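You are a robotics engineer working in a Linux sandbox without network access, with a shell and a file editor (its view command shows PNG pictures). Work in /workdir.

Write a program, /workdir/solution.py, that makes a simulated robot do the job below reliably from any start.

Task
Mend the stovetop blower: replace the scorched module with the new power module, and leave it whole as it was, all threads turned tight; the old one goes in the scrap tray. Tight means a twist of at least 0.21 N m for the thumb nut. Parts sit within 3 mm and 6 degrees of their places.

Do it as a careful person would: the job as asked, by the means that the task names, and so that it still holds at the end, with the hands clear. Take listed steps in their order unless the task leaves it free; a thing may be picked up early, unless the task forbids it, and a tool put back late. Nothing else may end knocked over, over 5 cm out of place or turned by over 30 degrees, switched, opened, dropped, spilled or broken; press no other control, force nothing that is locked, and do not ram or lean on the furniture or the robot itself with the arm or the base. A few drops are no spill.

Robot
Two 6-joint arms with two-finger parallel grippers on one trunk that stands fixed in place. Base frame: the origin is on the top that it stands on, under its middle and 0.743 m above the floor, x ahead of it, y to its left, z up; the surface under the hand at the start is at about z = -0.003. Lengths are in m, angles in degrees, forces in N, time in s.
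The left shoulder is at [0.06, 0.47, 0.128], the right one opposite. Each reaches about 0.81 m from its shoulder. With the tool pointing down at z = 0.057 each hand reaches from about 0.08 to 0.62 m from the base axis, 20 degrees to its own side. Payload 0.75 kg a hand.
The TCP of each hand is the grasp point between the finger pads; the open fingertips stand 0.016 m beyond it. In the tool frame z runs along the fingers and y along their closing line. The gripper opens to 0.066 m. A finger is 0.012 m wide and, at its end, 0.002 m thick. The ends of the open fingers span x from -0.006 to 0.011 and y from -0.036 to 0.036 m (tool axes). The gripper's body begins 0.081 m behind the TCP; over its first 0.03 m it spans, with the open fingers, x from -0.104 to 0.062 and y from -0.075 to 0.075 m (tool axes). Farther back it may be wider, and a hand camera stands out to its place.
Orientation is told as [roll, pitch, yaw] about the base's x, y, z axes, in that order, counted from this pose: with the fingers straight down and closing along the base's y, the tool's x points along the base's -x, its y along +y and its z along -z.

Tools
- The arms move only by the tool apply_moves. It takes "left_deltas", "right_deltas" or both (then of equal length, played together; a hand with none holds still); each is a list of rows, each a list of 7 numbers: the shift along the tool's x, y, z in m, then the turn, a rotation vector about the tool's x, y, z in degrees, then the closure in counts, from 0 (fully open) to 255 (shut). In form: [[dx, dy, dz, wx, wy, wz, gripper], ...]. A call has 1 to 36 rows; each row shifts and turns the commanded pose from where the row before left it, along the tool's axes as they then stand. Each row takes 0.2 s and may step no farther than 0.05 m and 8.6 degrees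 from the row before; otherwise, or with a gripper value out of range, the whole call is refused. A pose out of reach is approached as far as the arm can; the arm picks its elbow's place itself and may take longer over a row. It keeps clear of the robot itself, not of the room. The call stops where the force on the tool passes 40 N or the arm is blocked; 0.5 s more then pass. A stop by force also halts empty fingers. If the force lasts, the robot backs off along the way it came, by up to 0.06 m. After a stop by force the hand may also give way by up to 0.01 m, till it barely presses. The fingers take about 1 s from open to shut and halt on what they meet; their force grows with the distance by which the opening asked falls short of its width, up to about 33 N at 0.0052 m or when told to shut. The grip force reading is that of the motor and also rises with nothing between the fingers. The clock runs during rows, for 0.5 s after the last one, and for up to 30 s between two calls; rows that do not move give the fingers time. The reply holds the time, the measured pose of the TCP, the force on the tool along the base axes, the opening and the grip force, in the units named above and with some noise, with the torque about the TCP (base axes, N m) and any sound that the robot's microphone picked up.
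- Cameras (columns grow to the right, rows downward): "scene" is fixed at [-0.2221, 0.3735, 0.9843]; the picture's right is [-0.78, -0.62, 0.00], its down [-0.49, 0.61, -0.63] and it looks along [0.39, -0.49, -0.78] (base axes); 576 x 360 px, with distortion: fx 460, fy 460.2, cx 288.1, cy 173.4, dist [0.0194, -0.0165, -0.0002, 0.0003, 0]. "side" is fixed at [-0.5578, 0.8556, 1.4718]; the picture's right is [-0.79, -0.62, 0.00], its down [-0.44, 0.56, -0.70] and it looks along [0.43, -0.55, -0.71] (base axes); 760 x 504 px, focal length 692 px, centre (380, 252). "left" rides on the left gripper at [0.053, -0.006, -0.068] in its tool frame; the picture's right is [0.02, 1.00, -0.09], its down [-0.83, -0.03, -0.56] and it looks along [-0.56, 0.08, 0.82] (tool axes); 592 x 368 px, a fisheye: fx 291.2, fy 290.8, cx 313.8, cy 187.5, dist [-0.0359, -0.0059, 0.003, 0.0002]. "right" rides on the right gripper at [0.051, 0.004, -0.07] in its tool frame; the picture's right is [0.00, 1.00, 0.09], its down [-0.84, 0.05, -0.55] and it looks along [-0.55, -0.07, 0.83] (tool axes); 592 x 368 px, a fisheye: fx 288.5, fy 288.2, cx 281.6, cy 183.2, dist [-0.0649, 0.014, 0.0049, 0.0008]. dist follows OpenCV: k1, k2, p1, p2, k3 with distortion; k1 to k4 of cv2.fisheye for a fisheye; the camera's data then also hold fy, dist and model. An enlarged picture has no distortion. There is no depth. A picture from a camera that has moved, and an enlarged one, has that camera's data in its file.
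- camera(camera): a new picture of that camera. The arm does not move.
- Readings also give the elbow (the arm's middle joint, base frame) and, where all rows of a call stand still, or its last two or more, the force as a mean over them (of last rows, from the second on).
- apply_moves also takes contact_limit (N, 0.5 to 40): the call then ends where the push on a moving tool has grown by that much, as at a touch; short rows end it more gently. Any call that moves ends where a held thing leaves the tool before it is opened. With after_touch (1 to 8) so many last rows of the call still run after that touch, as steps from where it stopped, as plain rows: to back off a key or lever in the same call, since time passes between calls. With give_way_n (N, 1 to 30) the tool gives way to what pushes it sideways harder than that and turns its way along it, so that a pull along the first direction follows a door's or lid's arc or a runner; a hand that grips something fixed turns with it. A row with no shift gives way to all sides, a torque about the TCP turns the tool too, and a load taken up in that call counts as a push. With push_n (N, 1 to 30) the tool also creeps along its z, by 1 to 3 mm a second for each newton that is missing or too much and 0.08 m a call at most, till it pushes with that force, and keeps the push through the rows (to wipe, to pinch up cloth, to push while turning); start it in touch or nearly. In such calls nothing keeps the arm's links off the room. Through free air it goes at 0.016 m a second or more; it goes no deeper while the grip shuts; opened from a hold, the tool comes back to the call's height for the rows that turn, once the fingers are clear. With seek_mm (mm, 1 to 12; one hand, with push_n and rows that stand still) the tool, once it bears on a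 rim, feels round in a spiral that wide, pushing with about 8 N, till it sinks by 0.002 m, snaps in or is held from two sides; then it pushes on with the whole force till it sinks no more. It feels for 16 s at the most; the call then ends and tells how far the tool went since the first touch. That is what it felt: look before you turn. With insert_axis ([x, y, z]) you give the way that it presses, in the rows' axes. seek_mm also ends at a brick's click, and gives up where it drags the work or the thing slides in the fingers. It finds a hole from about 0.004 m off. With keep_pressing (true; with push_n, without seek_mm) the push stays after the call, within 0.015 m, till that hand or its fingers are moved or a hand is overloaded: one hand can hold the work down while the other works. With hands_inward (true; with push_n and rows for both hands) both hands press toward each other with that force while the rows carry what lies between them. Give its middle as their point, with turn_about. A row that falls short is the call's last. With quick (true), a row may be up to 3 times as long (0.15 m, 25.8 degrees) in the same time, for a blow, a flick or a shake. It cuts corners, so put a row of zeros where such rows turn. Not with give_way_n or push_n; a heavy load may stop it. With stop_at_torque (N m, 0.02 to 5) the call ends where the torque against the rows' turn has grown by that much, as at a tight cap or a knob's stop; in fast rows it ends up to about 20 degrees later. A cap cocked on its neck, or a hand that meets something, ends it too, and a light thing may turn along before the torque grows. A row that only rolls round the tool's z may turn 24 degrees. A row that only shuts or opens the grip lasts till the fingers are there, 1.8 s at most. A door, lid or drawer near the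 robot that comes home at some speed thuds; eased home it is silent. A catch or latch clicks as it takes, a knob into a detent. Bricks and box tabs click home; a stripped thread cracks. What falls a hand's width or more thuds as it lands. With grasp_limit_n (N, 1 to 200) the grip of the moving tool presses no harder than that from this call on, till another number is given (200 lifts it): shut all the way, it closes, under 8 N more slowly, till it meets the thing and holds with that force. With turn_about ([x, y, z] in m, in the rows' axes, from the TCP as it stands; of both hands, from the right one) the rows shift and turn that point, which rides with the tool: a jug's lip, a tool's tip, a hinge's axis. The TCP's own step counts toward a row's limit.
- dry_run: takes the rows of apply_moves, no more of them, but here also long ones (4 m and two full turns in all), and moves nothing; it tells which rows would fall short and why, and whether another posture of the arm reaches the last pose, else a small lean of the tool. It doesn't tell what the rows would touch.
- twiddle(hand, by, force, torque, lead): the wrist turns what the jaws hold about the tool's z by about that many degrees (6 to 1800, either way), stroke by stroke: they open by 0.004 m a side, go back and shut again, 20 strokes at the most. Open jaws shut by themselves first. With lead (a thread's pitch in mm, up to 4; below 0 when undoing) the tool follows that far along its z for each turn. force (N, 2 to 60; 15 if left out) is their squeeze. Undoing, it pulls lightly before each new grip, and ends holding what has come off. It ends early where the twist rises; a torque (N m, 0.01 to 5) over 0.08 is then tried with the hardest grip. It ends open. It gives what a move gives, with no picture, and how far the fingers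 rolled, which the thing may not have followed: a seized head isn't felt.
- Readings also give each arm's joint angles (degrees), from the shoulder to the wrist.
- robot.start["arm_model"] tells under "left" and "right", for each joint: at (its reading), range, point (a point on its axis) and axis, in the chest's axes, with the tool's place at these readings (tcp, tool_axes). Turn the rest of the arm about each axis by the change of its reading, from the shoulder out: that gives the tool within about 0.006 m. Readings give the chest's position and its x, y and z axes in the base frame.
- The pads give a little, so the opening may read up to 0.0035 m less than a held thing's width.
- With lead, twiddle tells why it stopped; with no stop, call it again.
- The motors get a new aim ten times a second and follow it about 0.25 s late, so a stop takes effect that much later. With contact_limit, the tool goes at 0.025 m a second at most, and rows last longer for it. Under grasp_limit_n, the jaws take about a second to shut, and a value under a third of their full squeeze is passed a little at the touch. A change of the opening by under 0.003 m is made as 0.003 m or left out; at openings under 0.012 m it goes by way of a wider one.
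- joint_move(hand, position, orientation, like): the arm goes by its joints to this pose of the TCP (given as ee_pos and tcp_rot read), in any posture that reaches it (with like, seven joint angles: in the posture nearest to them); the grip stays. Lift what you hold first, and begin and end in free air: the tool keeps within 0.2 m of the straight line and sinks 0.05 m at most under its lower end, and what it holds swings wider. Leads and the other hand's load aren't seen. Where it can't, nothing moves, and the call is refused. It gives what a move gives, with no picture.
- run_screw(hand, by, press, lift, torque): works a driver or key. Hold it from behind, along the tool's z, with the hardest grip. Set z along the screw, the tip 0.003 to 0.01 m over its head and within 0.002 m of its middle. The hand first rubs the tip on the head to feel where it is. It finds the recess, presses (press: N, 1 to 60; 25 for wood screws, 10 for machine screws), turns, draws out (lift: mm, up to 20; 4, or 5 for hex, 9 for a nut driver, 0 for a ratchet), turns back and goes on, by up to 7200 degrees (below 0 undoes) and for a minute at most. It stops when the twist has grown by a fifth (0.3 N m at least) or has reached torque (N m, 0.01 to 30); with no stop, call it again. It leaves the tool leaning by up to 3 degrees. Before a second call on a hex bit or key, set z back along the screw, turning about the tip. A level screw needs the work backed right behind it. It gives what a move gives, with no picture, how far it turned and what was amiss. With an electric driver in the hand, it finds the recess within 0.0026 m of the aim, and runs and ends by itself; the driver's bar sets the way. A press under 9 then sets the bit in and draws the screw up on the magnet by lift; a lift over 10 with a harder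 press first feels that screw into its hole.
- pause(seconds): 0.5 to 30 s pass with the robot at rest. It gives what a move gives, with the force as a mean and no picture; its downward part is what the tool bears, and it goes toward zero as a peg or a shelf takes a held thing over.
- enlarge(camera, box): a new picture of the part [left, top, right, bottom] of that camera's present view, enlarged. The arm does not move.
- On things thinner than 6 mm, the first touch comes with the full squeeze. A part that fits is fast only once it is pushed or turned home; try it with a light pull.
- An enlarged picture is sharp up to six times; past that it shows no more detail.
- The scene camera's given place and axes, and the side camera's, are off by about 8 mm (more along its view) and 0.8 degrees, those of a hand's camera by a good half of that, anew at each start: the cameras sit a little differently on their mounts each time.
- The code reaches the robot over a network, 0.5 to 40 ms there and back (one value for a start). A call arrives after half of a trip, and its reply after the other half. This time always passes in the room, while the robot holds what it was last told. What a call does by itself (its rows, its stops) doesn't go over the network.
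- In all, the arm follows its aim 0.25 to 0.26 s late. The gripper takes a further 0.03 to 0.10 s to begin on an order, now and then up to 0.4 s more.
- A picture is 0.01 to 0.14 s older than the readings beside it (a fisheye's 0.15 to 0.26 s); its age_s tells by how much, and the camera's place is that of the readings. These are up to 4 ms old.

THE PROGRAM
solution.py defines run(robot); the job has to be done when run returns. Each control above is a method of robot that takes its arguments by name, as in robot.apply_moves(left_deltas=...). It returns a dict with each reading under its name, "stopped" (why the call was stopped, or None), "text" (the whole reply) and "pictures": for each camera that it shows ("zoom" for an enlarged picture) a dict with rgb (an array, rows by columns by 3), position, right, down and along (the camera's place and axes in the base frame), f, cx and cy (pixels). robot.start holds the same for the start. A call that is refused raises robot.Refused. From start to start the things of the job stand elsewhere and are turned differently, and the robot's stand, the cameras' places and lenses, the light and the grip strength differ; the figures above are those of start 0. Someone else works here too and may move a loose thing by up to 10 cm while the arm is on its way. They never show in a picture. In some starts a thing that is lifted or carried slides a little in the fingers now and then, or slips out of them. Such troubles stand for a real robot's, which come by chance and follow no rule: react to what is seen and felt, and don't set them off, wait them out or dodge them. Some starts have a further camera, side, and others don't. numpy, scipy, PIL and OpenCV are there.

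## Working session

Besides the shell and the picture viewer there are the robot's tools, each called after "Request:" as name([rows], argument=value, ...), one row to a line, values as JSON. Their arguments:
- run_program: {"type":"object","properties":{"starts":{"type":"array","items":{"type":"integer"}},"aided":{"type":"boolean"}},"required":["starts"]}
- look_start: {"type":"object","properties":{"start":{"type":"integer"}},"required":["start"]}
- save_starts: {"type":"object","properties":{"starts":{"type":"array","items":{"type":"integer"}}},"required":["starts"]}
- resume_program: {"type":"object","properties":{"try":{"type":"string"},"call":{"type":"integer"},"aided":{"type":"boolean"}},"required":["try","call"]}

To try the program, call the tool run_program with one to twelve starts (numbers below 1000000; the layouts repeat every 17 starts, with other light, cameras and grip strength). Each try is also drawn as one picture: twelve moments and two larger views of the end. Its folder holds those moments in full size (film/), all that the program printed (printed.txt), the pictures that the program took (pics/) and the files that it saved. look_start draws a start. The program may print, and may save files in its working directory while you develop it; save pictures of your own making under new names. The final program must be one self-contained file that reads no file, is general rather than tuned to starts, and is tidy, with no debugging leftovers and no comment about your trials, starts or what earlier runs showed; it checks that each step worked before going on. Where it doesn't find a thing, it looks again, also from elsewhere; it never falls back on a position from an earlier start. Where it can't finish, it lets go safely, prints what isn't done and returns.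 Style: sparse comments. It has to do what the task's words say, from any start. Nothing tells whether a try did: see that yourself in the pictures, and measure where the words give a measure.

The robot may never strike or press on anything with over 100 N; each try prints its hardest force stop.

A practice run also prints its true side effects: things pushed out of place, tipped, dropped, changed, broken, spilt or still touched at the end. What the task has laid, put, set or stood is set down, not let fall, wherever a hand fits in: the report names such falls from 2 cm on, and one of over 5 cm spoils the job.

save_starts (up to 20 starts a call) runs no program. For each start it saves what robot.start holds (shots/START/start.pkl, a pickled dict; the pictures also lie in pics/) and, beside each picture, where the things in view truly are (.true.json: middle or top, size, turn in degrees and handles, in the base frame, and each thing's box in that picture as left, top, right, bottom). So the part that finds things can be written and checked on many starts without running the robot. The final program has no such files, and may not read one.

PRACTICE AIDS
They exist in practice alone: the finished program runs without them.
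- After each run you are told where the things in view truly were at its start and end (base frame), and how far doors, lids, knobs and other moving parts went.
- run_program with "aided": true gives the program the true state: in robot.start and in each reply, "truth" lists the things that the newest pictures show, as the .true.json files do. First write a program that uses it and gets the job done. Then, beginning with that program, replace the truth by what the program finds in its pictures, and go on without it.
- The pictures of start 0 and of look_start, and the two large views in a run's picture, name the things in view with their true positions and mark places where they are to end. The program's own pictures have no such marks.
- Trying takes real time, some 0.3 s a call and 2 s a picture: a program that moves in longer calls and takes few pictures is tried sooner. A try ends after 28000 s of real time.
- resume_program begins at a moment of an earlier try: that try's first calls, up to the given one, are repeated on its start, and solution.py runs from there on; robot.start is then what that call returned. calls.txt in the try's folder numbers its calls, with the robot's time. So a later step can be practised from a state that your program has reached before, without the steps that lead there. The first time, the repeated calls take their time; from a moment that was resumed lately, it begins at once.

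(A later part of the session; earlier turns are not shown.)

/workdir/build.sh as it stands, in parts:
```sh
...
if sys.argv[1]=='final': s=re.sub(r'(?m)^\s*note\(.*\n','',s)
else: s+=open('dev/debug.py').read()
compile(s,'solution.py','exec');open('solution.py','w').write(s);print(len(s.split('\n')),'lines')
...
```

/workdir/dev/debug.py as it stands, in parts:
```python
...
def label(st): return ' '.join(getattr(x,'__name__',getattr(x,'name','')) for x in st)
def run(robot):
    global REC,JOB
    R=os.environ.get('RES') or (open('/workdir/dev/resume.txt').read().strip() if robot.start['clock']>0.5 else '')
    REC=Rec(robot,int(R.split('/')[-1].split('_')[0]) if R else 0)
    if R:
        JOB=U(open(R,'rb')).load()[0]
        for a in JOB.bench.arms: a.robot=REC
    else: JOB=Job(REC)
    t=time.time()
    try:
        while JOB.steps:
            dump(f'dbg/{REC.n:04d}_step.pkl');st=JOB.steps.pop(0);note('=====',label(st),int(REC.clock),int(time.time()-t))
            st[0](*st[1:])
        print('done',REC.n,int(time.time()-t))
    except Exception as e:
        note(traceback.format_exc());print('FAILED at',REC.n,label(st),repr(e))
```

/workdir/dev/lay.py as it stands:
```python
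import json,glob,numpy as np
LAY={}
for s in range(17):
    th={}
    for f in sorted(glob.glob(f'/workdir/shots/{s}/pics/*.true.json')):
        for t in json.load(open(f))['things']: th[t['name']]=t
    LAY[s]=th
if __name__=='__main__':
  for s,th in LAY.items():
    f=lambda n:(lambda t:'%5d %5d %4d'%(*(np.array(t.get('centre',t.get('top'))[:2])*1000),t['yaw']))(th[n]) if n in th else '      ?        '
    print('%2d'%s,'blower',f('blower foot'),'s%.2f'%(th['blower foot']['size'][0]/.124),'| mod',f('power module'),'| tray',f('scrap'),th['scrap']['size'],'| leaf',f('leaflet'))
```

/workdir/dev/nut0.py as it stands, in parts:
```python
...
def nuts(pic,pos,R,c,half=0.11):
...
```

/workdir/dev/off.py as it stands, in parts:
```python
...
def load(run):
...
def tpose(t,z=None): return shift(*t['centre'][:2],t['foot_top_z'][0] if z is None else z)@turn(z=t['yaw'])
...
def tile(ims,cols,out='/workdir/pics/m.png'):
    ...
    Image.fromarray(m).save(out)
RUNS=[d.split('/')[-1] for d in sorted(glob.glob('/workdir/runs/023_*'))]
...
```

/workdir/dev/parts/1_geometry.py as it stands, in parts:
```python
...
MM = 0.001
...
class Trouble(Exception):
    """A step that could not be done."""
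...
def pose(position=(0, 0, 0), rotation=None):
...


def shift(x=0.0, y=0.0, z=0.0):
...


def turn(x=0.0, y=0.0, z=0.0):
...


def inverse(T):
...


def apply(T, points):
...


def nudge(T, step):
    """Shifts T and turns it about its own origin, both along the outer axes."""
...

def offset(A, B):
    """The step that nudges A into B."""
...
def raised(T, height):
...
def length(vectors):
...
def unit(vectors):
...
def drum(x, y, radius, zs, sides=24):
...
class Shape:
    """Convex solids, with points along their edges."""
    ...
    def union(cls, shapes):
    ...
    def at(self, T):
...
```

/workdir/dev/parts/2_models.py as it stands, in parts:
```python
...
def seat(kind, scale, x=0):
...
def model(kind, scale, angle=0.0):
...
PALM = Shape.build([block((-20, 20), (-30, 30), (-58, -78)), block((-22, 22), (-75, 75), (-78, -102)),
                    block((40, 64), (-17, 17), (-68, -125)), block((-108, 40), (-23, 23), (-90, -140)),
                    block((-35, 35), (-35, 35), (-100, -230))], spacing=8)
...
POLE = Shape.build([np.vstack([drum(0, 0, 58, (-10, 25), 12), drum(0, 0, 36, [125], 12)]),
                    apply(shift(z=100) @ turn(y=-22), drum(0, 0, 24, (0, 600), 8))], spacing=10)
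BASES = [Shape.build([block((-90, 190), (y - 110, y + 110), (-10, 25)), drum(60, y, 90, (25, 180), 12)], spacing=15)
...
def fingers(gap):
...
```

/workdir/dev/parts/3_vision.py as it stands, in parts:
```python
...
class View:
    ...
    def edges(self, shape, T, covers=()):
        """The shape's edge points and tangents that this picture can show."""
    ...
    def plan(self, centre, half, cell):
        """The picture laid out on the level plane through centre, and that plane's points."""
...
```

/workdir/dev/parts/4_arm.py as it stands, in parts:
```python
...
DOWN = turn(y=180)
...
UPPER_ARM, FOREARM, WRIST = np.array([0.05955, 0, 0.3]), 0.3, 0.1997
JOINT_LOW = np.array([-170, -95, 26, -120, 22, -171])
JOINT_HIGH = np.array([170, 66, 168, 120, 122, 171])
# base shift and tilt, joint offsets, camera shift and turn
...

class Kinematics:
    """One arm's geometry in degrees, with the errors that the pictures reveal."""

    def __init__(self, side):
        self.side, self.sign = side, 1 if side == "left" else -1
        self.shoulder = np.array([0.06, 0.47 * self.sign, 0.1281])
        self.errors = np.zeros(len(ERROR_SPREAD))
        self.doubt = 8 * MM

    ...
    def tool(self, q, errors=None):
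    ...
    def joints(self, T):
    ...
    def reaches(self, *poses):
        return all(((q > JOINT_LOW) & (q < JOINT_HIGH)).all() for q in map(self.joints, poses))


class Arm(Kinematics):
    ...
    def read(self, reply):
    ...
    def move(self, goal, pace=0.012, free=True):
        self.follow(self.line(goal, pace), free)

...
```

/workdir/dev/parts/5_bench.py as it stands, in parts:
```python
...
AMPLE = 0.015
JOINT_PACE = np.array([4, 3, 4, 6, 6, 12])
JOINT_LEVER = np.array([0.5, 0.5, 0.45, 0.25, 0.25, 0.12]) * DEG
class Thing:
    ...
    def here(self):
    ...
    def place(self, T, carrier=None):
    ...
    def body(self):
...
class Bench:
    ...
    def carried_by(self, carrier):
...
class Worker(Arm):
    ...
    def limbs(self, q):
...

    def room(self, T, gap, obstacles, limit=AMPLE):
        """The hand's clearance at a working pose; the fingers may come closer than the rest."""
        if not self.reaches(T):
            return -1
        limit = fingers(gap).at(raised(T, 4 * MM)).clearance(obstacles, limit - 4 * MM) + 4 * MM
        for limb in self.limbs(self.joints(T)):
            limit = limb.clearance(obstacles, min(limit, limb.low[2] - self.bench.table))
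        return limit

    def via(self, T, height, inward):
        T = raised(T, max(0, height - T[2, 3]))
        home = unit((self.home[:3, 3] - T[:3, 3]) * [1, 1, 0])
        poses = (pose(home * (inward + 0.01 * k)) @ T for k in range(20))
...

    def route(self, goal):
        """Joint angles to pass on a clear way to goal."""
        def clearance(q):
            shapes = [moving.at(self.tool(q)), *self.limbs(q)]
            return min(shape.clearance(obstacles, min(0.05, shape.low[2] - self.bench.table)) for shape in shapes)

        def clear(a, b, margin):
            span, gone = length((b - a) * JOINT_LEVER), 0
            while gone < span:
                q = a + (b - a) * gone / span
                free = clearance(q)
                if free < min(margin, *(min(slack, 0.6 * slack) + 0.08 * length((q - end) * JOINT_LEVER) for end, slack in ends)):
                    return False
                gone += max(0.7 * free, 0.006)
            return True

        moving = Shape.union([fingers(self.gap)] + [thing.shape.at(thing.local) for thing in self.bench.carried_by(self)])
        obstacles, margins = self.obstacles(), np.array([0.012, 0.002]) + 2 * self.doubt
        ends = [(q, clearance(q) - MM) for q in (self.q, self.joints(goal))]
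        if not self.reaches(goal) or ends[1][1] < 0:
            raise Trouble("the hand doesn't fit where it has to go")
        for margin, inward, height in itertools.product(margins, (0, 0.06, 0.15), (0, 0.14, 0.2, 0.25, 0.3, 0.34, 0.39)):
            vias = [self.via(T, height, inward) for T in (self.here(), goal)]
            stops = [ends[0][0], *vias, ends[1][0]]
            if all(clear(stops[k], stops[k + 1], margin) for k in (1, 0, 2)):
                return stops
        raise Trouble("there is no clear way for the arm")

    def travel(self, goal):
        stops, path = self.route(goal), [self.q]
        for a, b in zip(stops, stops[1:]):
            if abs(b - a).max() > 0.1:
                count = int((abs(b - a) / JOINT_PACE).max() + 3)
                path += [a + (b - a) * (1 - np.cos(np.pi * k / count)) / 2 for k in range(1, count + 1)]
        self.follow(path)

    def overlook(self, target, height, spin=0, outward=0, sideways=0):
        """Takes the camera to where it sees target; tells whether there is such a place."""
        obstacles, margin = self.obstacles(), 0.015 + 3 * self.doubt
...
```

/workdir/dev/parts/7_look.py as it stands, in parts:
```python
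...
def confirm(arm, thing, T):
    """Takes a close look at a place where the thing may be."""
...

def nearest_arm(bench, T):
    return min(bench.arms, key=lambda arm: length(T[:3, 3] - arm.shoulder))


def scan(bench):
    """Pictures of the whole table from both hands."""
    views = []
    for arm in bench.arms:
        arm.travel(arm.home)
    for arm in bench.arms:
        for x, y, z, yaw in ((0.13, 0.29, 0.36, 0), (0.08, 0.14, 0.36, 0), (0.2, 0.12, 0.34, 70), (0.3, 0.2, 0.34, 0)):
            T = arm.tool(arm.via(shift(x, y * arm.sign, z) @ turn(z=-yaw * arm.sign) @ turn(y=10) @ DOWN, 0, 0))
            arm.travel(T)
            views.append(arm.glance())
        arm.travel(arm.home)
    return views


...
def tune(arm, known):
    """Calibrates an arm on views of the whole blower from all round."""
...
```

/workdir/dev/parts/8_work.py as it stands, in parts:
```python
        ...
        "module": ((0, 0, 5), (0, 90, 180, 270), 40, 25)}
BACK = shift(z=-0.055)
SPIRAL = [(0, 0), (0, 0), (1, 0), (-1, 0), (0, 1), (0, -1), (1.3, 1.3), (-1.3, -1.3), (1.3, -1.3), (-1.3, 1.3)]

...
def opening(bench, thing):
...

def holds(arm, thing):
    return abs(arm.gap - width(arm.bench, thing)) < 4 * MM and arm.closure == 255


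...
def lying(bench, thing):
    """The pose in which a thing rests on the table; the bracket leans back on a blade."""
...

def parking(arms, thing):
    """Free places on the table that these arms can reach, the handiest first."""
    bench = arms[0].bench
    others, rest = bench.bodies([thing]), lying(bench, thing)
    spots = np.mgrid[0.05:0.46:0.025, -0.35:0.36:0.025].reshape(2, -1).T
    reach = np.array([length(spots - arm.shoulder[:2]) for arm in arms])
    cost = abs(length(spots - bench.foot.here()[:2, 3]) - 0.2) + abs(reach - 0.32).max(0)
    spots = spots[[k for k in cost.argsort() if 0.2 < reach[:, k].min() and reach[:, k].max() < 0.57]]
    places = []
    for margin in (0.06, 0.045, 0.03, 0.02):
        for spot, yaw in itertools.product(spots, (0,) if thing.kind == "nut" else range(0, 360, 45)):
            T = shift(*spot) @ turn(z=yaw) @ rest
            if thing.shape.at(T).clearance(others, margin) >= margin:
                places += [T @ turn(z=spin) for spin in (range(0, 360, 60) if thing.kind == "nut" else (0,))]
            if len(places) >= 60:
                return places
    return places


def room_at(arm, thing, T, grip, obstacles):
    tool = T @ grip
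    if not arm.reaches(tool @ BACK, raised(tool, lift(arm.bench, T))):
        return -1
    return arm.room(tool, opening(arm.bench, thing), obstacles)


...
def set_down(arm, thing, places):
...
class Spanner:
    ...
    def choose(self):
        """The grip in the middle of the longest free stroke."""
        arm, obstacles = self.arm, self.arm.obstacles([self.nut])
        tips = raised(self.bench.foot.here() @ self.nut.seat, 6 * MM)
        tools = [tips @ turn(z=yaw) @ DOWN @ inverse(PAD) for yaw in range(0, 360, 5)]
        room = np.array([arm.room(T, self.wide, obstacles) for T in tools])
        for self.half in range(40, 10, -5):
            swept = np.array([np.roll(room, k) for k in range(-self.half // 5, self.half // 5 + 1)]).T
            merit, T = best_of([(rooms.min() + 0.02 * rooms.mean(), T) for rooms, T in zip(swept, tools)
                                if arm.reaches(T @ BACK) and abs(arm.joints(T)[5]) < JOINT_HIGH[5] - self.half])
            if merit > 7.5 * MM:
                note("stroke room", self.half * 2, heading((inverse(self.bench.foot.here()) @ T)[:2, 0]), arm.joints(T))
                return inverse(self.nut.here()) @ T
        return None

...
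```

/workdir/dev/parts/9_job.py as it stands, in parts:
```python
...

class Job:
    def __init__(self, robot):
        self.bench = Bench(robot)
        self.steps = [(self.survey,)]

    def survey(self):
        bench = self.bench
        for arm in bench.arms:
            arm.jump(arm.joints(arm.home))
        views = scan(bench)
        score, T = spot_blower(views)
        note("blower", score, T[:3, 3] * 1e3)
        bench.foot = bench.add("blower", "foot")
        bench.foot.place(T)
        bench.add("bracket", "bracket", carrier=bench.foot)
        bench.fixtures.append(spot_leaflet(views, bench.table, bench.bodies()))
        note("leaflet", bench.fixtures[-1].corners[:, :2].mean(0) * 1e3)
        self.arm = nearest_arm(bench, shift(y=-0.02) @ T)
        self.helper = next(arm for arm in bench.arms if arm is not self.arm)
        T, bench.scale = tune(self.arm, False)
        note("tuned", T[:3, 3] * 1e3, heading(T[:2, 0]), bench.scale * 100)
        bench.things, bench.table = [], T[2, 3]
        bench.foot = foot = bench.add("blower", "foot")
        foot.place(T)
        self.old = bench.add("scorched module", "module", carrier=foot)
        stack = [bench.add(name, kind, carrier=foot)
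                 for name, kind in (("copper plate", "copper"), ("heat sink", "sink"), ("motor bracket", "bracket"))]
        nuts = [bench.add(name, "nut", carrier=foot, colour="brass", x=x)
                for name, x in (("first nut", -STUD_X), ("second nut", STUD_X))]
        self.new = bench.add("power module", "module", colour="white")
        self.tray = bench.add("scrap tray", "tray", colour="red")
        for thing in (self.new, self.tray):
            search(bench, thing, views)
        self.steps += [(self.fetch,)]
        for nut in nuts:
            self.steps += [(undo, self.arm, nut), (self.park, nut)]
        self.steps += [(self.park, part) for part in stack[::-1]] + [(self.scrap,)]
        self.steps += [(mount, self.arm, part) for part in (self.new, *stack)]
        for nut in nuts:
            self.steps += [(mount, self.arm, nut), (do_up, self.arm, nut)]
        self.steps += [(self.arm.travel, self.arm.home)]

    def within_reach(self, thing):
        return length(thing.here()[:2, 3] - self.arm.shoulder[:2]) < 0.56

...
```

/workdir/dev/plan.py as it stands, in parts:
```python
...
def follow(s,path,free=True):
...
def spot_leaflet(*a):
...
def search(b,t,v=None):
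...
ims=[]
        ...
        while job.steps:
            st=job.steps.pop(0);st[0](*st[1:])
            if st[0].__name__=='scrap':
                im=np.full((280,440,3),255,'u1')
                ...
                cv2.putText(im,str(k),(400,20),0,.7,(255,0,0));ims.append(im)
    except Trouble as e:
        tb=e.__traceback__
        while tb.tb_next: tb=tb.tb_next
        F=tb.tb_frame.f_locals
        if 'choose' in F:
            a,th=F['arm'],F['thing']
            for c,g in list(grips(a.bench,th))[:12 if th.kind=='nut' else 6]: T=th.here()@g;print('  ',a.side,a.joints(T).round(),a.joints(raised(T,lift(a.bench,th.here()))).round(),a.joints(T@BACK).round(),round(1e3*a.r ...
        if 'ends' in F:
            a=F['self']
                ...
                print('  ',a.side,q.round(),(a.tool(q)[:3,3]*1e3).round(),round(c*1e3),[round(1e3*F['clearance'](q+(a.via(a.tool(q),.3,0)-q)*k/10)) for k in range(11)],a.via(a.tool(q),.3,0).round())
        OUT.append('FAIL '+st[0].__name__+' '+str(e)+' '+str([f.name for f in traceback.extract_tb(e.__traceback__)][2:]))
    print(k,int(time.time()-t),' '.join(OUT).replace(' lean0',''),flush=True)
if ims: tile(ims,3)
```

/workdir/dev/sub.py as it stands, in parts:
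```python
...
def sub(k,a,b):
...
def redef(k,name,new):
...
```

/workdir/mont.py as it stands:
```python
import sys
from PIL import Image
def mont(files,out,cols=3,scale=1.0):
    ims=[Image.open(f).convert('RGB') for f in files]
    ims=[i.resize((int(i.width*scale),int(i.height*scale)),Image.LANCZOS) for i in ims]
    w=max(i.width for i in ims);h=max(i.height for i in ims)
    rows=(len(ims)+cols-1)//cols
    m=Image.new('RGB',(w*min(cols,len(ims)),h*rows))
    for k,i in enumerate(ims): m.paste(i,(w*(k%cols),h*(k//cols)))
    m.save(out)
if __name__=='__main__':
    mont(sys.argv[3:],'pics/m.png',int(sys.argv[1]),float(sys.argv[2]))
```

```bash
cd /workdir/dev && python3 - <<'E'
import pickle,re
st=pickle.load(open('/workdir/shots/0/start.pkl','rb'));print(re.findall(r"'range': (\[[^]]*\])",str(st['arm_model']['left'])))
from sub import *
sub(2,'''                    apply(shift(z=100) @ turn(y=-22), drum(0, 0, 24, (0, 600), 8))], spacing=10)''','''                    np.vstack([drum(0, 0, 24, (0, 110), 8), drum(-200, 0, 24, (0, 600), 8)])], spacing=10)''')
redef(8,'parking','''
def parking(arms, thing):
    """Free places on the table that these arms can reach, the handiest first."""
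    bench, cell = arms[0].bench, 0.004
    free = np.ones((400, 400), "u1")
    kept = [other.body() for other in bench.things if other.kind in ("foot", "tray", "module") and other is not thing]
    for bodies, margin in ((bench.bodies([thing]), 1), (kept, 9)):
        for _, corners in Shape.union(bodies).solids:
            outline = cv2.convexHull((corners[:, 1::-1] / cell + 200).astype("i4"))
            cv2.polylines(cv2.fillConvexPoly(free, outline, 0), [outline], True, 0, margin)
    distance = cv2.distanceTransform(free, cv2.DIST_L2, 5) * cell
    spots = np.mgrid[0.02:0.47:0.02, -0.36:0.37:0.02].reshape(2, -1).T
    reach = np.array([length(spots - arm.shoulder[:2]) for arm in arms])
    effort = 0.3 * length(spots - bench.foot.here()[:2, 3]) + (abs(reach - 0.33).max(0) - 0.07).clip(0)
    rest, places = lying(bench, thing), []
    for yaw in range(0, 360, 30):
        prints = spots[:, None] + apply(turn(z=yaw) @ rest, thing.shape.edges[::5, :3])[:, :2]
        space = distance[tuple((prints / cell + 200).astype(int).T)].min(0)
        cost = effort + np.maximum(8 * (0.04 - space), space - 0.04)
        usable = (space > 0.014) & (prints[..., 0].min(1) > -0.015) & (abs(reach - 0.38) < 0.19).all(0)
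        places += [(cost[k], shift(*spots[k]) @ turn(z=yaw) @ rest) for k in np.flatnonzero(usable)]
    return [T for _, T in sorted(places, key=lambda place: place[0])[:600]]
''')
s=open('parts/8_work.py').read()
s=s.replace('BACK = shift(z=-0.055)\n','').replace('T @ BACK)','T @ back(self.nut))').replace('@ BACK','@ back(thing)')
s=s.replace('def holds(','''def back(thing):
    return shift(z=-0.036 if thing.kind == "nut" else -0.055)


def holds(''')
open('parts/8_work.py','w').write(s)
sub(9,"shift(y=-0.02) @ T","T")
sub(9,'''        self.steps += [(self.fetch,)]
        for nut in nuts:
            self.steps += [(undo, self.arm, nut), (self.park, nut)]
        self.steps += [(self.park, part) for part in stack[::-1]] + [(self.scrap,)]
        self.steps += [(mount, self.arm, part) for part in (self.new, *stack)]
        for nut in nuts:
            self.steps += [(mount, self.arm, nut), (do_up, self.arm, nut)]
        self.steps += [(self.arm.travel, self.arm.home)]
''','''        arm, helper, steps = self.arm, self.helper, []
        hands = {thing: arm if length(thing.here()[:2, 3] - arm.shoulder[:2]) < reach else helper
                 for thing, reach in zip((self.new, self.tray, *nuts), (0.56, 0.56, 0.52, 0.52))}
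        if hands[self.new] is helper:
            steps += [(pass_on, helper, self.new)]
        steps += [(action, hands[nut], nut) for nut in nuts for action in (undo, park)]
        steps += [(park, arm, part) for part in stack[::-1]]
        if hands[self.tray] is helper:
            steps += [(pass_on, arm, self.old)]
        steps += [(scrap, hands[self.tray], self.old)] + [(mount, arm, part) for part in (self.new, *stack)]
        steps += [(action, hands[nut], nut) for nut in nuts[::-1] for action in (mount, do_up)]
        self.steps += [(attune, helper, foot)] * (helper in hands.values()) + steps + [(finish, arm, foot)]
''')
sub(9,'self.tray = bench.add','self.tray = bench.tray = bench.add')
for n in('within_reach','fetch','park','scrap'): redef(9,n,'')
sub(9,'class Job:','''def attune(arm, foot):
    tune(arm, True)


def park(arm, thing):
    set_down(arm, thing, parking([arm], thing))


def pass_on(arm, thing):
    set_down(arm, thing, parking(arm.bench.arms, thing))


def scrap(arm, thing):
    tray = arm.bench.tray
    if not confirm(arm, tray, tray.here()):
        search(arm.bench, tray)
    set_down(arm, thing, [raised(tray.here(), 4 * MM) @ turn(z=yaw) for yaw in range(0, 360, 90)])


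def finish(arm, foot):
    arm.travel(arm.home)


def perform(action, arm=None, thing=None):
    if arm is None:
        return action()
    for other in arm.bench.arms:
        if other is not arm and length(offset(other.here(), other.home)[:3]) > 0.03:
            other.travel(other.home)
    action(arm, thing)


class Job:''')
sub(9,'''def run(robot):''','''
def run(robot):''')
sub('plan.py','st[0](*st[1:])','perform(*st)');sub('debug.py','st[0](*st[1:])','perform(*st)')
sub('plan.py',"tile(ims,3)","tile(ims,3,'/workdir/pics/m%s.png'%sys.argv[1])")
E
export OMP_NUM_THREADS=1 OPENBLAS_NUM_THREADS=1; (python3 plan.py 0 1 2 3 4 5 6 7 > /tmp/a.txt 2>&1 &) ; python3 plan.py 8 9 10 11 12 13 14 15 16; sleep 15; cat /tmp/a.txt
```

```text
['[[-175.0, 175.0]']
   right [ 78.  14.  80.  -0.  85. 150.] [148. -48. 179.] 13 [14, 19, 22, 25, 28, 32, 34, 36, 42, 49, 50] [ 78.  18.  51.  -0. 111. 150.]
   right [ 86.   5. 120.  -0.  55.  86.] [  83. -140.   50.] 7 [8, 1, 7, 7, 13, 22, 34, 46, 50, 50, 50] [ 86.  -4.  81.  -0. 103.  86.]
8 3 left10 right10 pow:14 str:60 fir:11 str:80 sec:11 FAIL park there is no clear way for the arm ['park', 'set_down', 'bring', 'travel', 'route']
9 5 right10 str:50 fir:11 str:80 sec:11 mot:15 hea:15 cop:12 sco:8 pow:8 cop:12 hea:15 mot:15 sec:11 str:80 fir:11 str:50
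10 6 left10 right9 pow:15 str:40 fir:10 str:80 sec:10 mot:15 hea:15 cop:12 sco:10 sco:12 pow:10 cop:12 hea:15 mot:15 sec:10 str:80 fir:10 str:40
11 5 right10 str:50 fir:10 str:80 sec:9 mot:15 hea:15 cop:12 sco:10 pow:10 cop:12 hea:15 mot:15 sec:10 str:80 fir:10 str:50
12 4 right10 str:50 fir:10 str:80 sec:10 mot:15 hea:15 cop:12 sco:10 pow:10 cop:12 hea:15 mot:15 sec:10 str:80 fir:10 str:50
   left [-67.   1.  96.   0.  83. -32.] [203. 139. 191.] 13 [14, 17, 22, 26, 29, 32, 35, 38, 40, 43, 48] [-67.   2.  74.  -0. 104. -32.]
   left [-94.   7. 116.  -0.  57. 146.] [ 39. 122.  54.] 10 [11, 8, 8, 19, 19, 20, 33, 40, 48, 50, 50] [-94.  -0.  77.   0. 104. 146.]
13 2 left10 right9 str:50 fir:11 FAIL park there is no clear way for the arm ['park', 'set_down', 'bring', 'travel', 'route']
14 5 left9 right9 str:50 fir:10 str:80 sec:10 mot:15 hea:0 cop:12 sco:10 sco:12 pow:7 lean8 cop:12 hea:1 mot:15 sec:10 str:80 fir:10 str:50
15 7 right10 left10 pow:15 str:50 fir:10 str:80 sec:10 mot:15 hea:15 cop:12 sco:10 pow:7 lean8 cop:12 hea:15 mot:15 sec:10 str:80 fir:10 str:50
   left [ -90.   10.  111.    0.   59. -120.] [ 62. 101.  58.] 2 [3, 0, 8, 8, 13, 21, 28, 37, 48, 50, 50] [ -90.    4.   72.    0.  105. -120.]
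   left [-80.  32.  50.   0.  98. -12.] [148. -30. 192.] 19 [20, 25, 33, 33, 34, 35, 35, 39, 47, 50, 50] [-78.  33.  27.   0. 120. -10.]
16 2 left10 right10 str:50 fir:10 str:80 FAIL undo there is no clear way for the arm ['undo', '__init__', 'approach', 'travel', 'route']
0 4 left10 right10 str:50 fir:11 str:80 sec:11 mot:15 hea:15 cop:12 sco:8 sco:13 pow:8 cop:12 hea:15 mot:15 sec:11 str:80 fir:11 str:50
   right [65. 22. 66. -0. 92. 66.] [261. -48. 193.] 13 [14, 20, 23, 28, 31, 34, 38, 40, 43, 44, 47] [ 65.  31.  31.  -0. 119.  66.]
   right [ 81.  12. 109.   0.  58.  -9.] [120. -97.  52.] 4 [5, 3, 3, 11, 12, 15, 38, 42, 50, 50, 50] [ 81.   5.  69.   0. 105.  -9.]
1 2 right10 left10 pow:15 str:40 fir:11 FAIL park there is no clear way for the arm ['park', 'set_down', 'bring', 'travel', 'route']
   right [83. 23. 64. -0. 93. 61.] [117.  -2. 199.] 13 [14, 17, 22, 28, 31, 34, 37, 40, 41, 43, 44] [ 83.  33.  27.  -0. 120.  61.]
   right [ 97.   8. 114.   0.  58. -53.] [  18. -119.   56.] 3 [4, 7, 6, 1, -2, -3, 1, 6, 13, 22, 33] [ 97.   1.  75.   0. 104. -53.]
2 2 right10 str:40 fir:11 FAIL park there is no clear way for the arm ['park', 'set_down', 'bring', 'travel', 'route']
   left [-55.   2.  94.   0.  84. -35.] [269. 167. 196.] 13 [14, 16, 22, 25, 28, 31, 34, 36, 39, 42, 45] [-55.   4.  72.  -0. 105. -35.]
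   left [-81.   8. 115.  -0.  57. 129.] [118. 121.  54.] 11 [12, 7, 4, 10, 26, 31, 35, 43, 50, 50, 50] [-81.   1.  76.   0. 104. 129.]
3 2 left10 right10 str:40 fir:11 FAIL park there is no clear way for the arm ['park', 'set_down', 'bring', 'travel', 'route']
4 5 right10 str:50 fir:11 str:80 sec:11 mot:15 hea:15 cop:12 sco:8 pow:8 cop:12 hea:15 mot:15 sec:11 str:80 fir:11 str:50
   left [-91.  -6. 133.  -0.  53.  89.] [ 57. 200.  52.] 9 [10, 7, 5, 15, 37, 37, 43, 50, 50, 50, 50] [-91. -15.  93.  -0. 103.  89.]
   left [-63. -13. 104.  -0.  89. 148.] [192. 209. 227.] 14 [15, 17, 19, 21, 24, 28, 30, 32, 36, 44, 50] [-63. -11.  89.  -0. 103. 148.]
5 2 left9 right10 pow:15 str:50 fir:11 str:40 sec:11 mot:9 FAIL park there is no clear way for the arm ['park', 'set_down', 'bring', 'pick', 'pick', 'approach', 'travel', 'route']
   right [ 63.  31.  55.  -0.  95. 149.] [289. -22. 181.] 13 [14, 22, 28, 34, 42, 45, 48, 50, 50, 50, 50] [ 61.  30.  32.   0. 118. 147.]
   right [ 66.  16. 103.  -0.  61.  66.] [ 223. -100.   54.] 3 [4, -2, 3, 3, 11, 21, 30, 44, 50, 50, 50] [ 66.  11.  61.   0. 107.  66.]
6 3 left10 right10 str:40 fir:11 str:80 sec:11 FAIL park there is no clear way for the arm ['park', 'set_down', 'bring', 'travel', 'route']
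   left [-57. -13. 114.  -0.  79. -40.] [216. 231. 178.] 13 [14, 18, 22, 25, 29, 33, 36, 39, 42, 50, 50] [-57. -13.  90.   0. 103. -40.]
   left [-86.  -6. 133.   0.  53. 154.] [ 79. 202.  51.] 7 [8, 0, 7, 6, 6, 31, 36, 41, 50, 50, 50] [-86. -16.  93.  -0. 103. 154.]
7 2 left9 right10 str:40 fir:11 FAIL park there is no clear way for the arm ['park', 'set_down', 'bring', 'travel', 'route']
```

View /workdir/pics/m0.png

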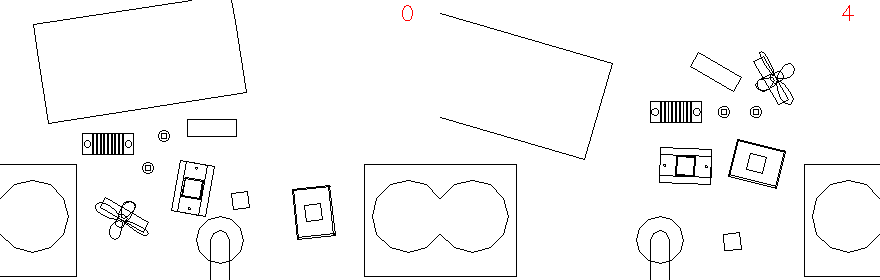

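```bash
cd /workdir/dev && python3 - <<'E'
import pickle,re
st=pickle.load(open('/workdir/shots/0/start.pkl','rb'));print(st['arm_model']['left']['range'])
from sub import *
redef(4,'line','''
    def line(self, start, goal, pace):
        step = offset(start, goal)
        count = int(max(2, np.ceil(length(step[:3]) / pace), np.ceil(length(step[3:]) / 5)))
        return [self.joints(nudge(start, step * k / count)) for k in range(count + 1)]
''')
sub(4,"self.line(goal, pace), free","self.line(self.here(), goal, pace)[1:], free")
redef(5,'room','''
    def room(self, T, gap, obstacles, limit=AMPLE):
        """The hand's clearance at a working pose and above it; the fingers may come closer than the rest."""
        if not self.reaches(T):
            return -1
        limit = fingers(gap).at(raised(T, 4 * MM)).clearance(obstacles, limit - 4 * MM) + 4 * MM
        for limb in self.limbs(self.joints(T)):
            limit = limb.clearance(obstacles, min(limit, limb.low[2] - self.bench.table))
        for height in np.arange(0.03, 0.19 - T[2, 3], 0.03):
            limit = PALM.at(raised(T, height)).clearance(obstacles, limit)
        return limit
''')
redef(5,'via','''
    def via(self, T, height=0, inward=0):
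        """T lifted to that height, and drawn toward home till the arm reaches it."""
        T = raised(T, max(0, height - T[2, 3]))
        home = unit((self.home[:3, 3] - T[:3, 3]) * [1, 1, 0])
        return next(filter(self.reaches, (pose(home * (inward + 0.01 * k)) @ T for k in range(20))), T)
''')
redef(5,'route','''
    def route(self, goal):
        """A clear way to goal in three legs of joint angles: up, across and down."""
        def clearance(q):
            shapes = [moving.at(self.tool(q)), *self.limbs(q)]
            return min(shape.clearance(obstacles, min(0.05, shape.low[2] - self.bench.table)) for shape in shapes)

        def clear(a, b, margin):
            span, gone = length((b - a) * JOINT_LEVER), 0
            while gone < span:
                q = a + (b - a) * gone / span
                free = clearance(q)
                if free < min(margin, *(np.minimum(slack, 0.6 * slack) + 0.08 * length((q - ends) * JOINT_LEVER))):
                    return False
                gone += max(0.7 * free, 0.006)
            return True

        moving = Shape.union([fingers(self.gap)] + [thing.shape.at(thing.local) for thing in self.bench.carried_by(self)])
        obstacles, margins = self.obstacles(), np.array([0.012, 0.002]) + 2 * self.doubt
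        start, ends = self.here(), np.array([self.q, self.joints(goal)])
        slack = np.array([clearance(q) - MM for q in ends])
        if not self.reaches(goal) or slack[1] < 0:
            raise Trouble("the hand doesn't fit where it has to go")
        for margin, inward, height in itertools.product(margins, (0, 0.06, 0.15), (0, 0.14, 0.2, 0.25, 0.3, 0.34, 0.39)):
            up, over = self.via(start, height, inward), self.via(goal, height, inward)
            legs = [self.line(start, up, 0.06), [self.joints(up), self.joints(over)], self.line(over, goal, 0.06)]
            smooth = max(abs(np.diff(legs[k], axis=0)).max() for k in (0, 2)) < 40
            if smooth and all(clear(a, b, margin) for k in (1, 0, 2) for a, b in zip(legs[k], legs[k][1:])):
                return legs
        raise Trouble("there is no clear way for the arm")
''')
redef(5,'travel','''
    def travel(self, goal):
        path = [self.q]
        for leg in self.route(goal):
            rows = (abs(np.diff(leg, axis=0)) / JOINT_PACE).max() * (len(leg) - 1)
            if rows > 0.03:
                shares = (1 - np.cos(np.linspace(0, np.pi, int(rows) + 4)[1:])) / 2
                path += list(np.transpose([np.interp(shares, np.linspace(0, 1, len(leg)), j) for j in np.transpose(leg)]))
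        self.follow(path)
''')
sub(7,'''            T = arm.tool(arm.via(shift(x, y * arm.sign, z) @ turn(z=-yaw * arm.sign) @ turn(y=10) @ DOWN, 0, 0))
            arm.travel(T)
''','''            arm.travel(arm.via(shift(x, y * arm.sign, z) @ turn(z=-yaw * arm.sign) @ turn(y=10) @ DOWN))
''')
sub(8,"for yaw in range(0, 360, 30):\n        prints","for yaw in range(0, 360, 15 if thing.kind in (\"sink\", \"copper\") else 30):\n        prints")
sub(8,"[:600]]","[:1200]]")
E
export OMP_NUM_THREADS=1 OPENBLAS_NUM_THREADS=1; (python3 plan.py 0 1 2 3 4 5 6 7 > /tmp/a.txt 2>&1 &) ; python3 plan.py 8 9 10 11 12 13 14 15 16; sleep 15; cat /tmp/a.txt; cd ..; python3 mont.py 2 0.7 pics/m0.png pics/m8.png
```

```text
[[-175.0, 175.0], [-104.0, 70.0], [0.0, 0.0], [2.0, 178.0], [-175.0, 175.0], [-105.0, 126.0], [-175.0, 175.0]]
   LIMIT [-66.  -3.  91. -29. 126. -48.]
   LIMIT [-66.  -4.  92. -30. 125. -46.]
0 4 left10 right10 str:50 fir:11 str:80 sec:11 mot:15 hea:15 cop:12 sco:8 sco:13 pow:8 cop:12 hea:15 mot:15 sec:11 str:80 fir:11 str:50
1 5 right10 left10 pow:15 str:40 fir:11 str:80 sec:11 mot:15 hea:15 cop:12 sco:8 lean8 pow:8 lean8 cop:12 hea:15 mot:15 sec:11 str:80 fir:11 str:40
   LIMIT [ 65.  21.  54. -21. 126. -11.]
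Traceback (most recent call last):
  File "/workdir/dev/plan.py", line 36, in <module>
    st=job.steps.pop(0);perform(*st)
                        ~~~~~~~^^^^^
  File "/workdir/dev/parts/9_job.py", line 32, in perform
    action(arm, thing)
    ~~~~~~^^^^^^^^^^^^
  File "/workdir/dev/parts/8_work.py", line 197, in mount
    goal = bring(arm, thing, seats(bench, thing))
  File "/workdir/dev/parts/8_work.py", line 159, in bring
    pick(arm, thing, places)
    ~~~~^^^^^^^^^^^^^^^^^^^^
  File "/workdir/dev/plan.py", line 14, in pick
    def pick(a,t,p): W[0]=width(a.bench,t);_pick(a,t,p);L=inverse(t.local);OUT.append('lean%d'%round(np.arccos(min(1,-L[2,2]))/DEG))
                                           ~~~~~^^^^^^^
  File "/workdir/dev/parts/8_work.py", line 126, in pick
    grip, _ = approach(arm, thing, lambda: best_grip(arm, thing, places))
              ~~~~~~~~^^^^^^^^^^^^^^^^^^^^^^^^^^^^^^^^^^^^^^^^^^^^^^^^^^^
  File "/workdir/dev/parts/8_work.py", line 115, in approach
    arm.travel(expected @ grip @ back(thing))
    ~~~~~~~~~~^^^^^^^^^^^^^^^^^^^^^^^^^^^^^^^
  File "/workdir/dev/parts/5_bench.py", line 113, in travel
    for leg in self.route(goal):
               ~~~~~~~~~~^^^^^^
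  File "/workdir/dev/parts/5_bench.py", line 102, in route
    raise Trouble("the hand doesn't fit where it has to go")
Trouble: the hand doesn't fit where it has to go

During handling of the above exception, another exception occurred:

Traceback (most recent call last):
  File "/workdir/dev/plan.py", line 51, in <module>
    for q,c in F['ends']:
        ^^^
ValueError: too many values to unpack (expected 2)Traceback (most recent call last):
  File "/workdir/dev/plan.py", line 36, in <module>
    st=job.steps.pop(0);perform(*st)
                        ~~~~~~~^^^^^
  File "/workdir/dev/parts/9_job.py", line 32, in perform
    action(arm, thing)
    ~~~~~~^^^^^^^^^^^^
  File "/workdir/dev/parts/9_job.py", line 8, in park
    set_down(arm, thing, parking([arm], thing))
    ~~~~~~~~^^^^^^^^^^^^^^^^^^^^^^^^^^^^^^^^^^^
  File "/workdir/dev/parts/8_work.py", line 169, in set_down
    lower(arm, thing, bring(arm, thing, places))
                      ~~~~~^^^^^^^^^^^^^^^^^^^^
  File "/workdir/dev/parts/8_work.py", line 159, in bring
    pick(arm, thing, places)
    ~~~~^^^^^^^^^^^^^^^^^^^^
  File "/workdir/dev/plan.py", line 14, in pick
    def pick(a,t,p): W[0]=width(a.bench,t);_pick(a,t,p);L=inverse(t.local);OUT.append('lean%d'%round(np.arccos(min(1,-L[2,2]))/DEG))
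                                           ~~~~~^^^^^^^
  File "/workdir/dev/parts/8_work.py", line 126, in pick
    grip, _ = approach(arm, thing, lambda: best_grip(arm, thing, places))
              ~~~~~~~~^^^^^^^^^^^^^^^^^^^^^^^^^^^^^^^^^^^^^^^^^^^^^^^^^^^
  File "/workdir/dev/parts/8_work.py", line 114, in approach
    raise Trouble(f"the hand can't get at the {thing.name}")
Trouble: the hand can't get at the copper plate

During handling of the above exception, another exception occurred:

Traceback (most recent call last):
  File "/workdir/dev/plan.py", line 48, in <module>
    for c,g in list(grips(a.bench,th))[:12 if th.kind=='nut' else 6]: T=th.here()@g;print('  ',a.side,a.joints(T).round(),a.joints(raised(T,lift(a.bench,th.here()))).round(),a.joints(T@BACK).round(),round(1e3*a.room(T,opening(a.bench,th),a.obstacles([th]))))
                                                                                                                                                                                         ^^^^
NameError: name 'BACK' is not defined
```

View /workdir/pics/m.png

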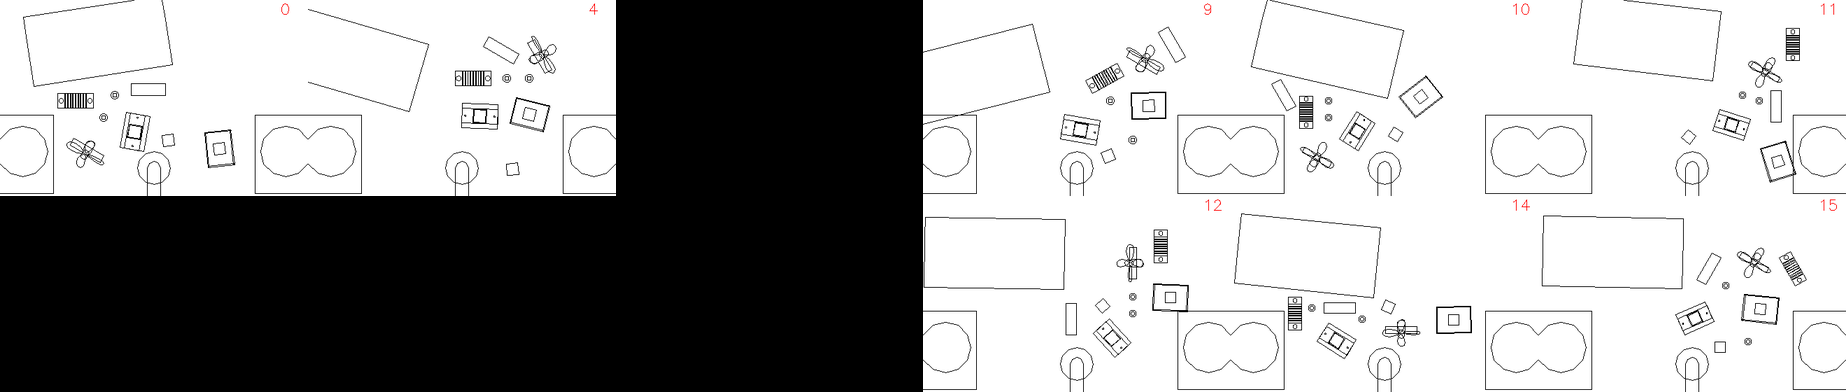

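```bash
cd /workdir/dev && python3 - <<'E'
from sub import *
s=open('plan.py').read();i=s.index("        tb=e.__trace");j=s.index("        OUT.append('FAIL");open('plan.py','w').write(s[:i]+s[j:])
sub(8,'''    return arm.room(tool, opening(arm.bench, thing), obstacles)
''','''    room = arm.room(tool, opening(arm.bench, thing), obstacles)
    return room if room <= 0 else arm.room(tool @ back(thing), opening(arm.bench, thing), obstacles, room)
''')
sub(8,"    rest, places = lying(bench, thing), []\n","""    effort += 1.5 * cv2.dilate(distance, np.ones((25, 25)))[tuple((spots / cell + 200).astype(int).T)]
    rest, places = lying(bench, thing), []
""")
sub(8,"np.maximum(8 * (0.04 - space), space - 0.04)","np.maximum(8 * (0.03 - space), 2 * (space - 0.03))")
sub(8,"""    free = np.ones((400, 400), "u1")
""","""    free = np.ones((400, 400), "u1")
    free[:187] = 0
""")
sub(8," & (prints[..., 0].min(1) > -0.015)","")
sub(8,"np.mgrid[0.02:0.47","np.mgrid[0:0.47")
sub(9,"nearest_arm(bench, T)","nearest_arm(bench, shift(y=-0.02) @ T)")
sub(5,"""            smooth = max(abs(np.diff(legs[k], axis=0)).max() for k in (0, 2)) < 40
""","""            smooth = all(abs(np.diff(legs[k], axis=0)).max() < 40 and within_limits(legs[k][1:-1]) for k in (0, 2))
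            smooth = smooth and within_limits(legs[1])
""")
sub(4,"        return all(((q > JOINT_LOW) & (q < JOINT_HIGH)).all() for q in map(self.joints, poses))","        return within_limits(map(self.joints, poses))")
sub(4,"class Kinematics:","""def within_limits(path):
    return all(((q > JOINT_LOW) & (q < JOINT_HIGH)).all() for q in path)


class Kinematics:""")
sub(4,"22, -171]","22, -172]");sub(4,"122, 171]","122, 172]")
E
cat > planall.sh <<'E'
export OMP_NUM_THREADS=1 OPENBLAS_NUM_THREADS=1; cd /workdir/dev; python3 plan.py 0 1 2 3 4 5 6 7 > /tmp/a.txt 2>&1 & python3 plan.py 8 9 10 11 12 13 14 15 16 >/tmp/b.txt 2>&1; wait; cat /tmp/a.txt /tmp/b.txt
E
bash planall.sh
```

```text
0 5 left10 right10 str:50 fir:11 str:80 sec:11 mot:15 hea:15 cop:12 sco:8 sco:13 pow:8 cop:12 hea:15 mot:15 sec:11 str:80 fir:11 str:50
1 6 right10 left10 pow:15 str:40 fir:11 str:80 sec:11 mot:15 hea:15 cop:12 sco:8 lean8 pow:8 lean8 cop:12 hea:15 mot:15 sec:11 str:80 fir:11 str:40
2 2 right10 str:40 fir:11 str:80 sec:11 mot:15 FAIL park there is no clear way for the arm ['park', 'set_down', 'bring', 'travel', 'route']
3 6 left10 right10 str:40 fir:11 str:30 sec:11 mot:15 hea:14 cop:12 sco:8 lean8 sco:13 pow:8 lean8 cop:12 hea:14 mot:15 FAIL mount there is no clear way for the arm ['mount', 'bring', 'pick', 'pick', 'approach', 'travel', 'route']
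4 6 right10 str:50 fir:11 str:80 sec:11 mot:15 hea:15 cop:12 sco:8 pow:8 cop:12 hea:15 mot:15 sec:11 str:80 fir:11 str:50
5 3 left9 right10 pow:15 str:50 fir:11 str:40 sec:11 mot:15 hea:12 lean8 cop:0 FAIL park the hand can't get at the copper plate ['park', 'set_down', 'bring', 'pick', 'pick', 'approach']
6 7 left10 right10 str:40 fir:11 str:80 sec:11 mot:15 hea:15 cop:12 sco:10 sco:12 pow:8 cop:12 hea:15 mot:15 sec:11 str:80 fir:11 str:40
7 3 left9 right10 str:40 fir:11 str:30 sec:11 mot:15 hea:15 cop:7 lean8 sco:0 FAIL pass_on the hand can't get at the scorched module ['pass_on', 'set_down', 'bring', 'pick', 'pick', 'approach']
8 6 right10 left10 str:60 fir:11 str:80 sec:11 mot:15 hea:15 cop:12 sco:10 pow:10 cop:12 hea:15 mot:15 sec:11 str:80 fir:11 str:60
9 5 right10 str:50 fir:11 str:80 sec:11 mot:15 hea:15 cop:12 sco:8 pow:8 cop:12 hea:15 mot:15 sec:11 str:80 fir:11 str:50
10 6 left10 right9 pow:15 str:40 fir:10 str:80 sec:10 mot:15 hea:15 cop:12 sco:10 sco:12 pow:10 cop:12 hea:15 mot:15 sec:10 str:80 fir:10 str:40
11 8 right10 str:50 fir:10 str:80 sec:9 mot:15 hea:15 cop:12 sco:10 pow:10 cop:12 hea:15 mot:15 sec:10 str:80 fir:10 str:50
12 5 right10 str:50 fir:10 str:80 sec:10 mot:15 hea:15 cop:12 sco:10 pow:10 cop:12 hea:15 mot:15 sec:10 str:80 fir:10 str:50
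13 8 left10 right9 str:50 fir:11 str:40 sec:11 mot:15 hea:15 cop:12 sco:8 sco:13 pow:8 cop:12 hea:15 mot:15 sec:11 str:40 fir:11 str:50
14 5 left9 right9 str:50 fir:10 str:80 sec:10 mot:15 hea:15 cop:12 sco:10 sco:12 pow:10 cop:12 hea:15 mot:15 sec:10 str:80 fir:10 str:50
15 5 right10 left10 pow:15 str:50 fir:10 str:80 sec:10 mot:15 hea:15 cop:12 sco:10 pow:10 cop:12 hea:15 mot:15 FAIL mount there is no clear way for the arm ['mount', 'bring', 'pick', 'pick', 'approach', 'travel', 'route']
16 6 right10 left10 pow:15 str:50 fir:10 str:80 sec:9 mot:15 hea:15 cop:12 sco:10 pow:10 cop:12 hea:15 mot:15 sec:10 str:80 fir:10 str:50
```

```bash
cd /workdir/dev && python3 - <<'E'
from sub import *
sub(5,'''        for height in np.arange(0.03, 0.19 - T[2, 3], 0.03):
            limit = PALM.at(raised(T, height)).clearance(obstacles, limit)
''','''        hand = Shape.union([fingers(gap), PALM])
        for height in np.arange(0.03, 0.2, 0.03) if T[2, 3] < 0.06 else ():
            limit = hand.at(raised(T, height)).clearance(obstacles, limit) if limit > 0 else limit
''')
sub('plan.py',"""        OUT.append('FAIL""","""        tb=e.__traceback__
        while tb.tb_next: tb=tb.tb_next
        F=tb.tb_frame.f_locals;ims.append(draw())
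        if 'ends' in F:
            a=F['self']
            for q in F['ends']: print('  ',a.side,q.round(),(a.tool(q)[:3,3]*1e3).round(),[round(1e3*F['clearance'](x)) for x in a.line(a.tool(q),a.via(a.tool(q),.3),.02)],a.joints(a.via(a.tool(q),.3)).round())
        OUT.append('FAIL""")
s=open('plan.py').read();i=s.index("            if st[0].__name__=='scrap'");j=s.index("    except Trouble");s=s[:i]+s[j:]
s=s.replace("ims=[]","""ims=[]
def draw():
    im=np.full((280,440,3),255,'u1')
    for b in job.bench.bodies():
        for _,c in b.solids: cv2.polylines(im,[cv2.convexHull((np.c_[220-c[:,1]*400,240-c[:,0]*400]).astype('i4'))],True,(0,0,0))
    cv2.putText(im,str(k),(400,20),0,.7,(255,0,0));return im""");open('plan.py','w').write(s)
E
python3 plan.py 2 3 5 7 15 | cut -c1-200; cat > t.py <<'E'
exec(open('off.py').read())
from lay import LAY
for run in RUNS+[d.split('/')[-1] for d in sorted(glob.glob('/workdir/runs/02[12]_*'))]:
    A,V,_=load(run);L=LAY[int(run.split('start')[1])%17];V=[v for v in V if v.tag=='survey'];T=tpose(L['blower foot'])
    W=spot_leaflet(V,-.005,[model('foot',1).at(T),model('bracket',1).at(T@seat('bracket',1))]);c=W.corners;E=tpose(L['leaflet'])@turn(z=90)@shift(-.1);print(run,(apply(inverse(E),c[[0,2]])[:,:2]*1e3-[[-20,-250],[-20,250]]).round().ravel())
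E
python3 t.py
```

```text
   right [80. 12. 76. -0. 92. 58.] [130. -55. 219.] [7, 8, 18, 34, 50, 50] [ 80.  16.  55.   0. 109.  58.]
   right [ 39.  34.  80.  26. 101.  36.] [ 304. -160.   79.] [40, 49, 40, 44, 45, 45, 45, 50, 50, 50, 50, 50, 50] [ 39.  31.  42.  39. 137.  61.]
2 2 right10 str:40 fir:11 str:80 sec:11 mot:15 FAIL park there is no clear way for the arm ['park', 'set_down', 'bring', 'travel', 'route']
   left [ -62.    8.   90.    0.   82. -132.] [249. 119. 176.] [19, 37, 50, 50, 50, 50, 50, 50] [ -62.   10.   63.    0.  107. -132.]
   left [-85.  30.  86.   4. 107.   5.] [100. 139.  80.] [16, 12, 10, 17, 28, 40, 50, 50, 50, 50, 50, 50, 50] [-85.  24.  52.   6. 146.   9.]
3 7 left10 right10 str:40 fir:11 str:30 sec:11 mot:15 hea:14 cop:12 sco:8 lean8 sco:13 pow:8 lean8 cop:12 hea:14 mot:15 FAIL mount there is no clear way for the arm ['mount', 'bring', 'pick', 'pick', 
5 4 left9 right10 pow:15 str:50 fir:11 str:40 sec:11 mot:15 hea:12 lean8 cop:0 FAIL park the hand can't get at the copper plate ['park', 'set_down', 'bring', 'pick', 'pick', 'approach']
7 3 left9 right10 str:40 fir:11 str:30 sec:11 mot:15 hea:15 cop:7 lean8 sco:0 FAIL pass_on the hand can't get at the scorched module ['pass_on', 'set_down', 'bring', 'pick', 'pick', 'approach']
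   right [ 77.  23.  71.   0.  87. 143.] [164. -12. 165.] [25, 44, 49, 50, 50, 50, 50, 50] [ 77.  32.  29.  -0. 119. 143.]
   right [135.  23. 113. -38.  94. 150.] [ -35. -200.   66.] [15, 7, 6, 19, 33, 50, 50, 50, 50, 50, 50, 50, 50, 50] [133.  -7. 103. -48. 122. 121.]
15 6 right10 left10 pow:15 str:50 fir:10 str:80 sec:10 mot:15 hea:15 cop:12 sco:10 pow:10 cop:12 hea:15 mot:15 FAIL mount there is no clear way for the arm ['mount', 'bring', 'pick', 'pick', 'approach
023_start34 [32. -8.  6. -9.]
023_start35 [-3. 14. 23. 14.]
023_start36 [-24. -22. -24. -22.]
023_start40 [-16.  -4.  -8.  -4.]
023_start44 [-17.  22.   0.  22.]
023_start45 [ -5. -15. -13. -15.]
023_start46 [ 20.  24. -41.  20.]
023_start48 [-27. -22. -54. -22.]
021_start17 [ 42. -10.  16. -10.]
021_start23 [ 59. -32. -37. -41.]
021_start28 [ -1. -16. -36. -18.]
021_start31 [-40. -31. -40. -31.]
022_start18 [ 6. -7.  6. -7.]
022_start19 [-36. -13. -36. -13.]
022_start21 [-25. -43. -34. -43.]
022_start22 [-10.  -1. -45.  -3.]
022_start24 [ -2. -24. -11. -24.]
022_start25 [-22.   0. -48.  -0.]
022_start26 [-34. -10.  10. -11.]
022_start27 [ 8. 13. -1. 13.]
022_start29 [ 44.   5. -43.  -3.]
022_start30 [  73.  -39. -122.  -79.]
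022_start32 [  4.  -6. -31.  -7.]
022_start33 [  8. -24.  16. -24.]
```

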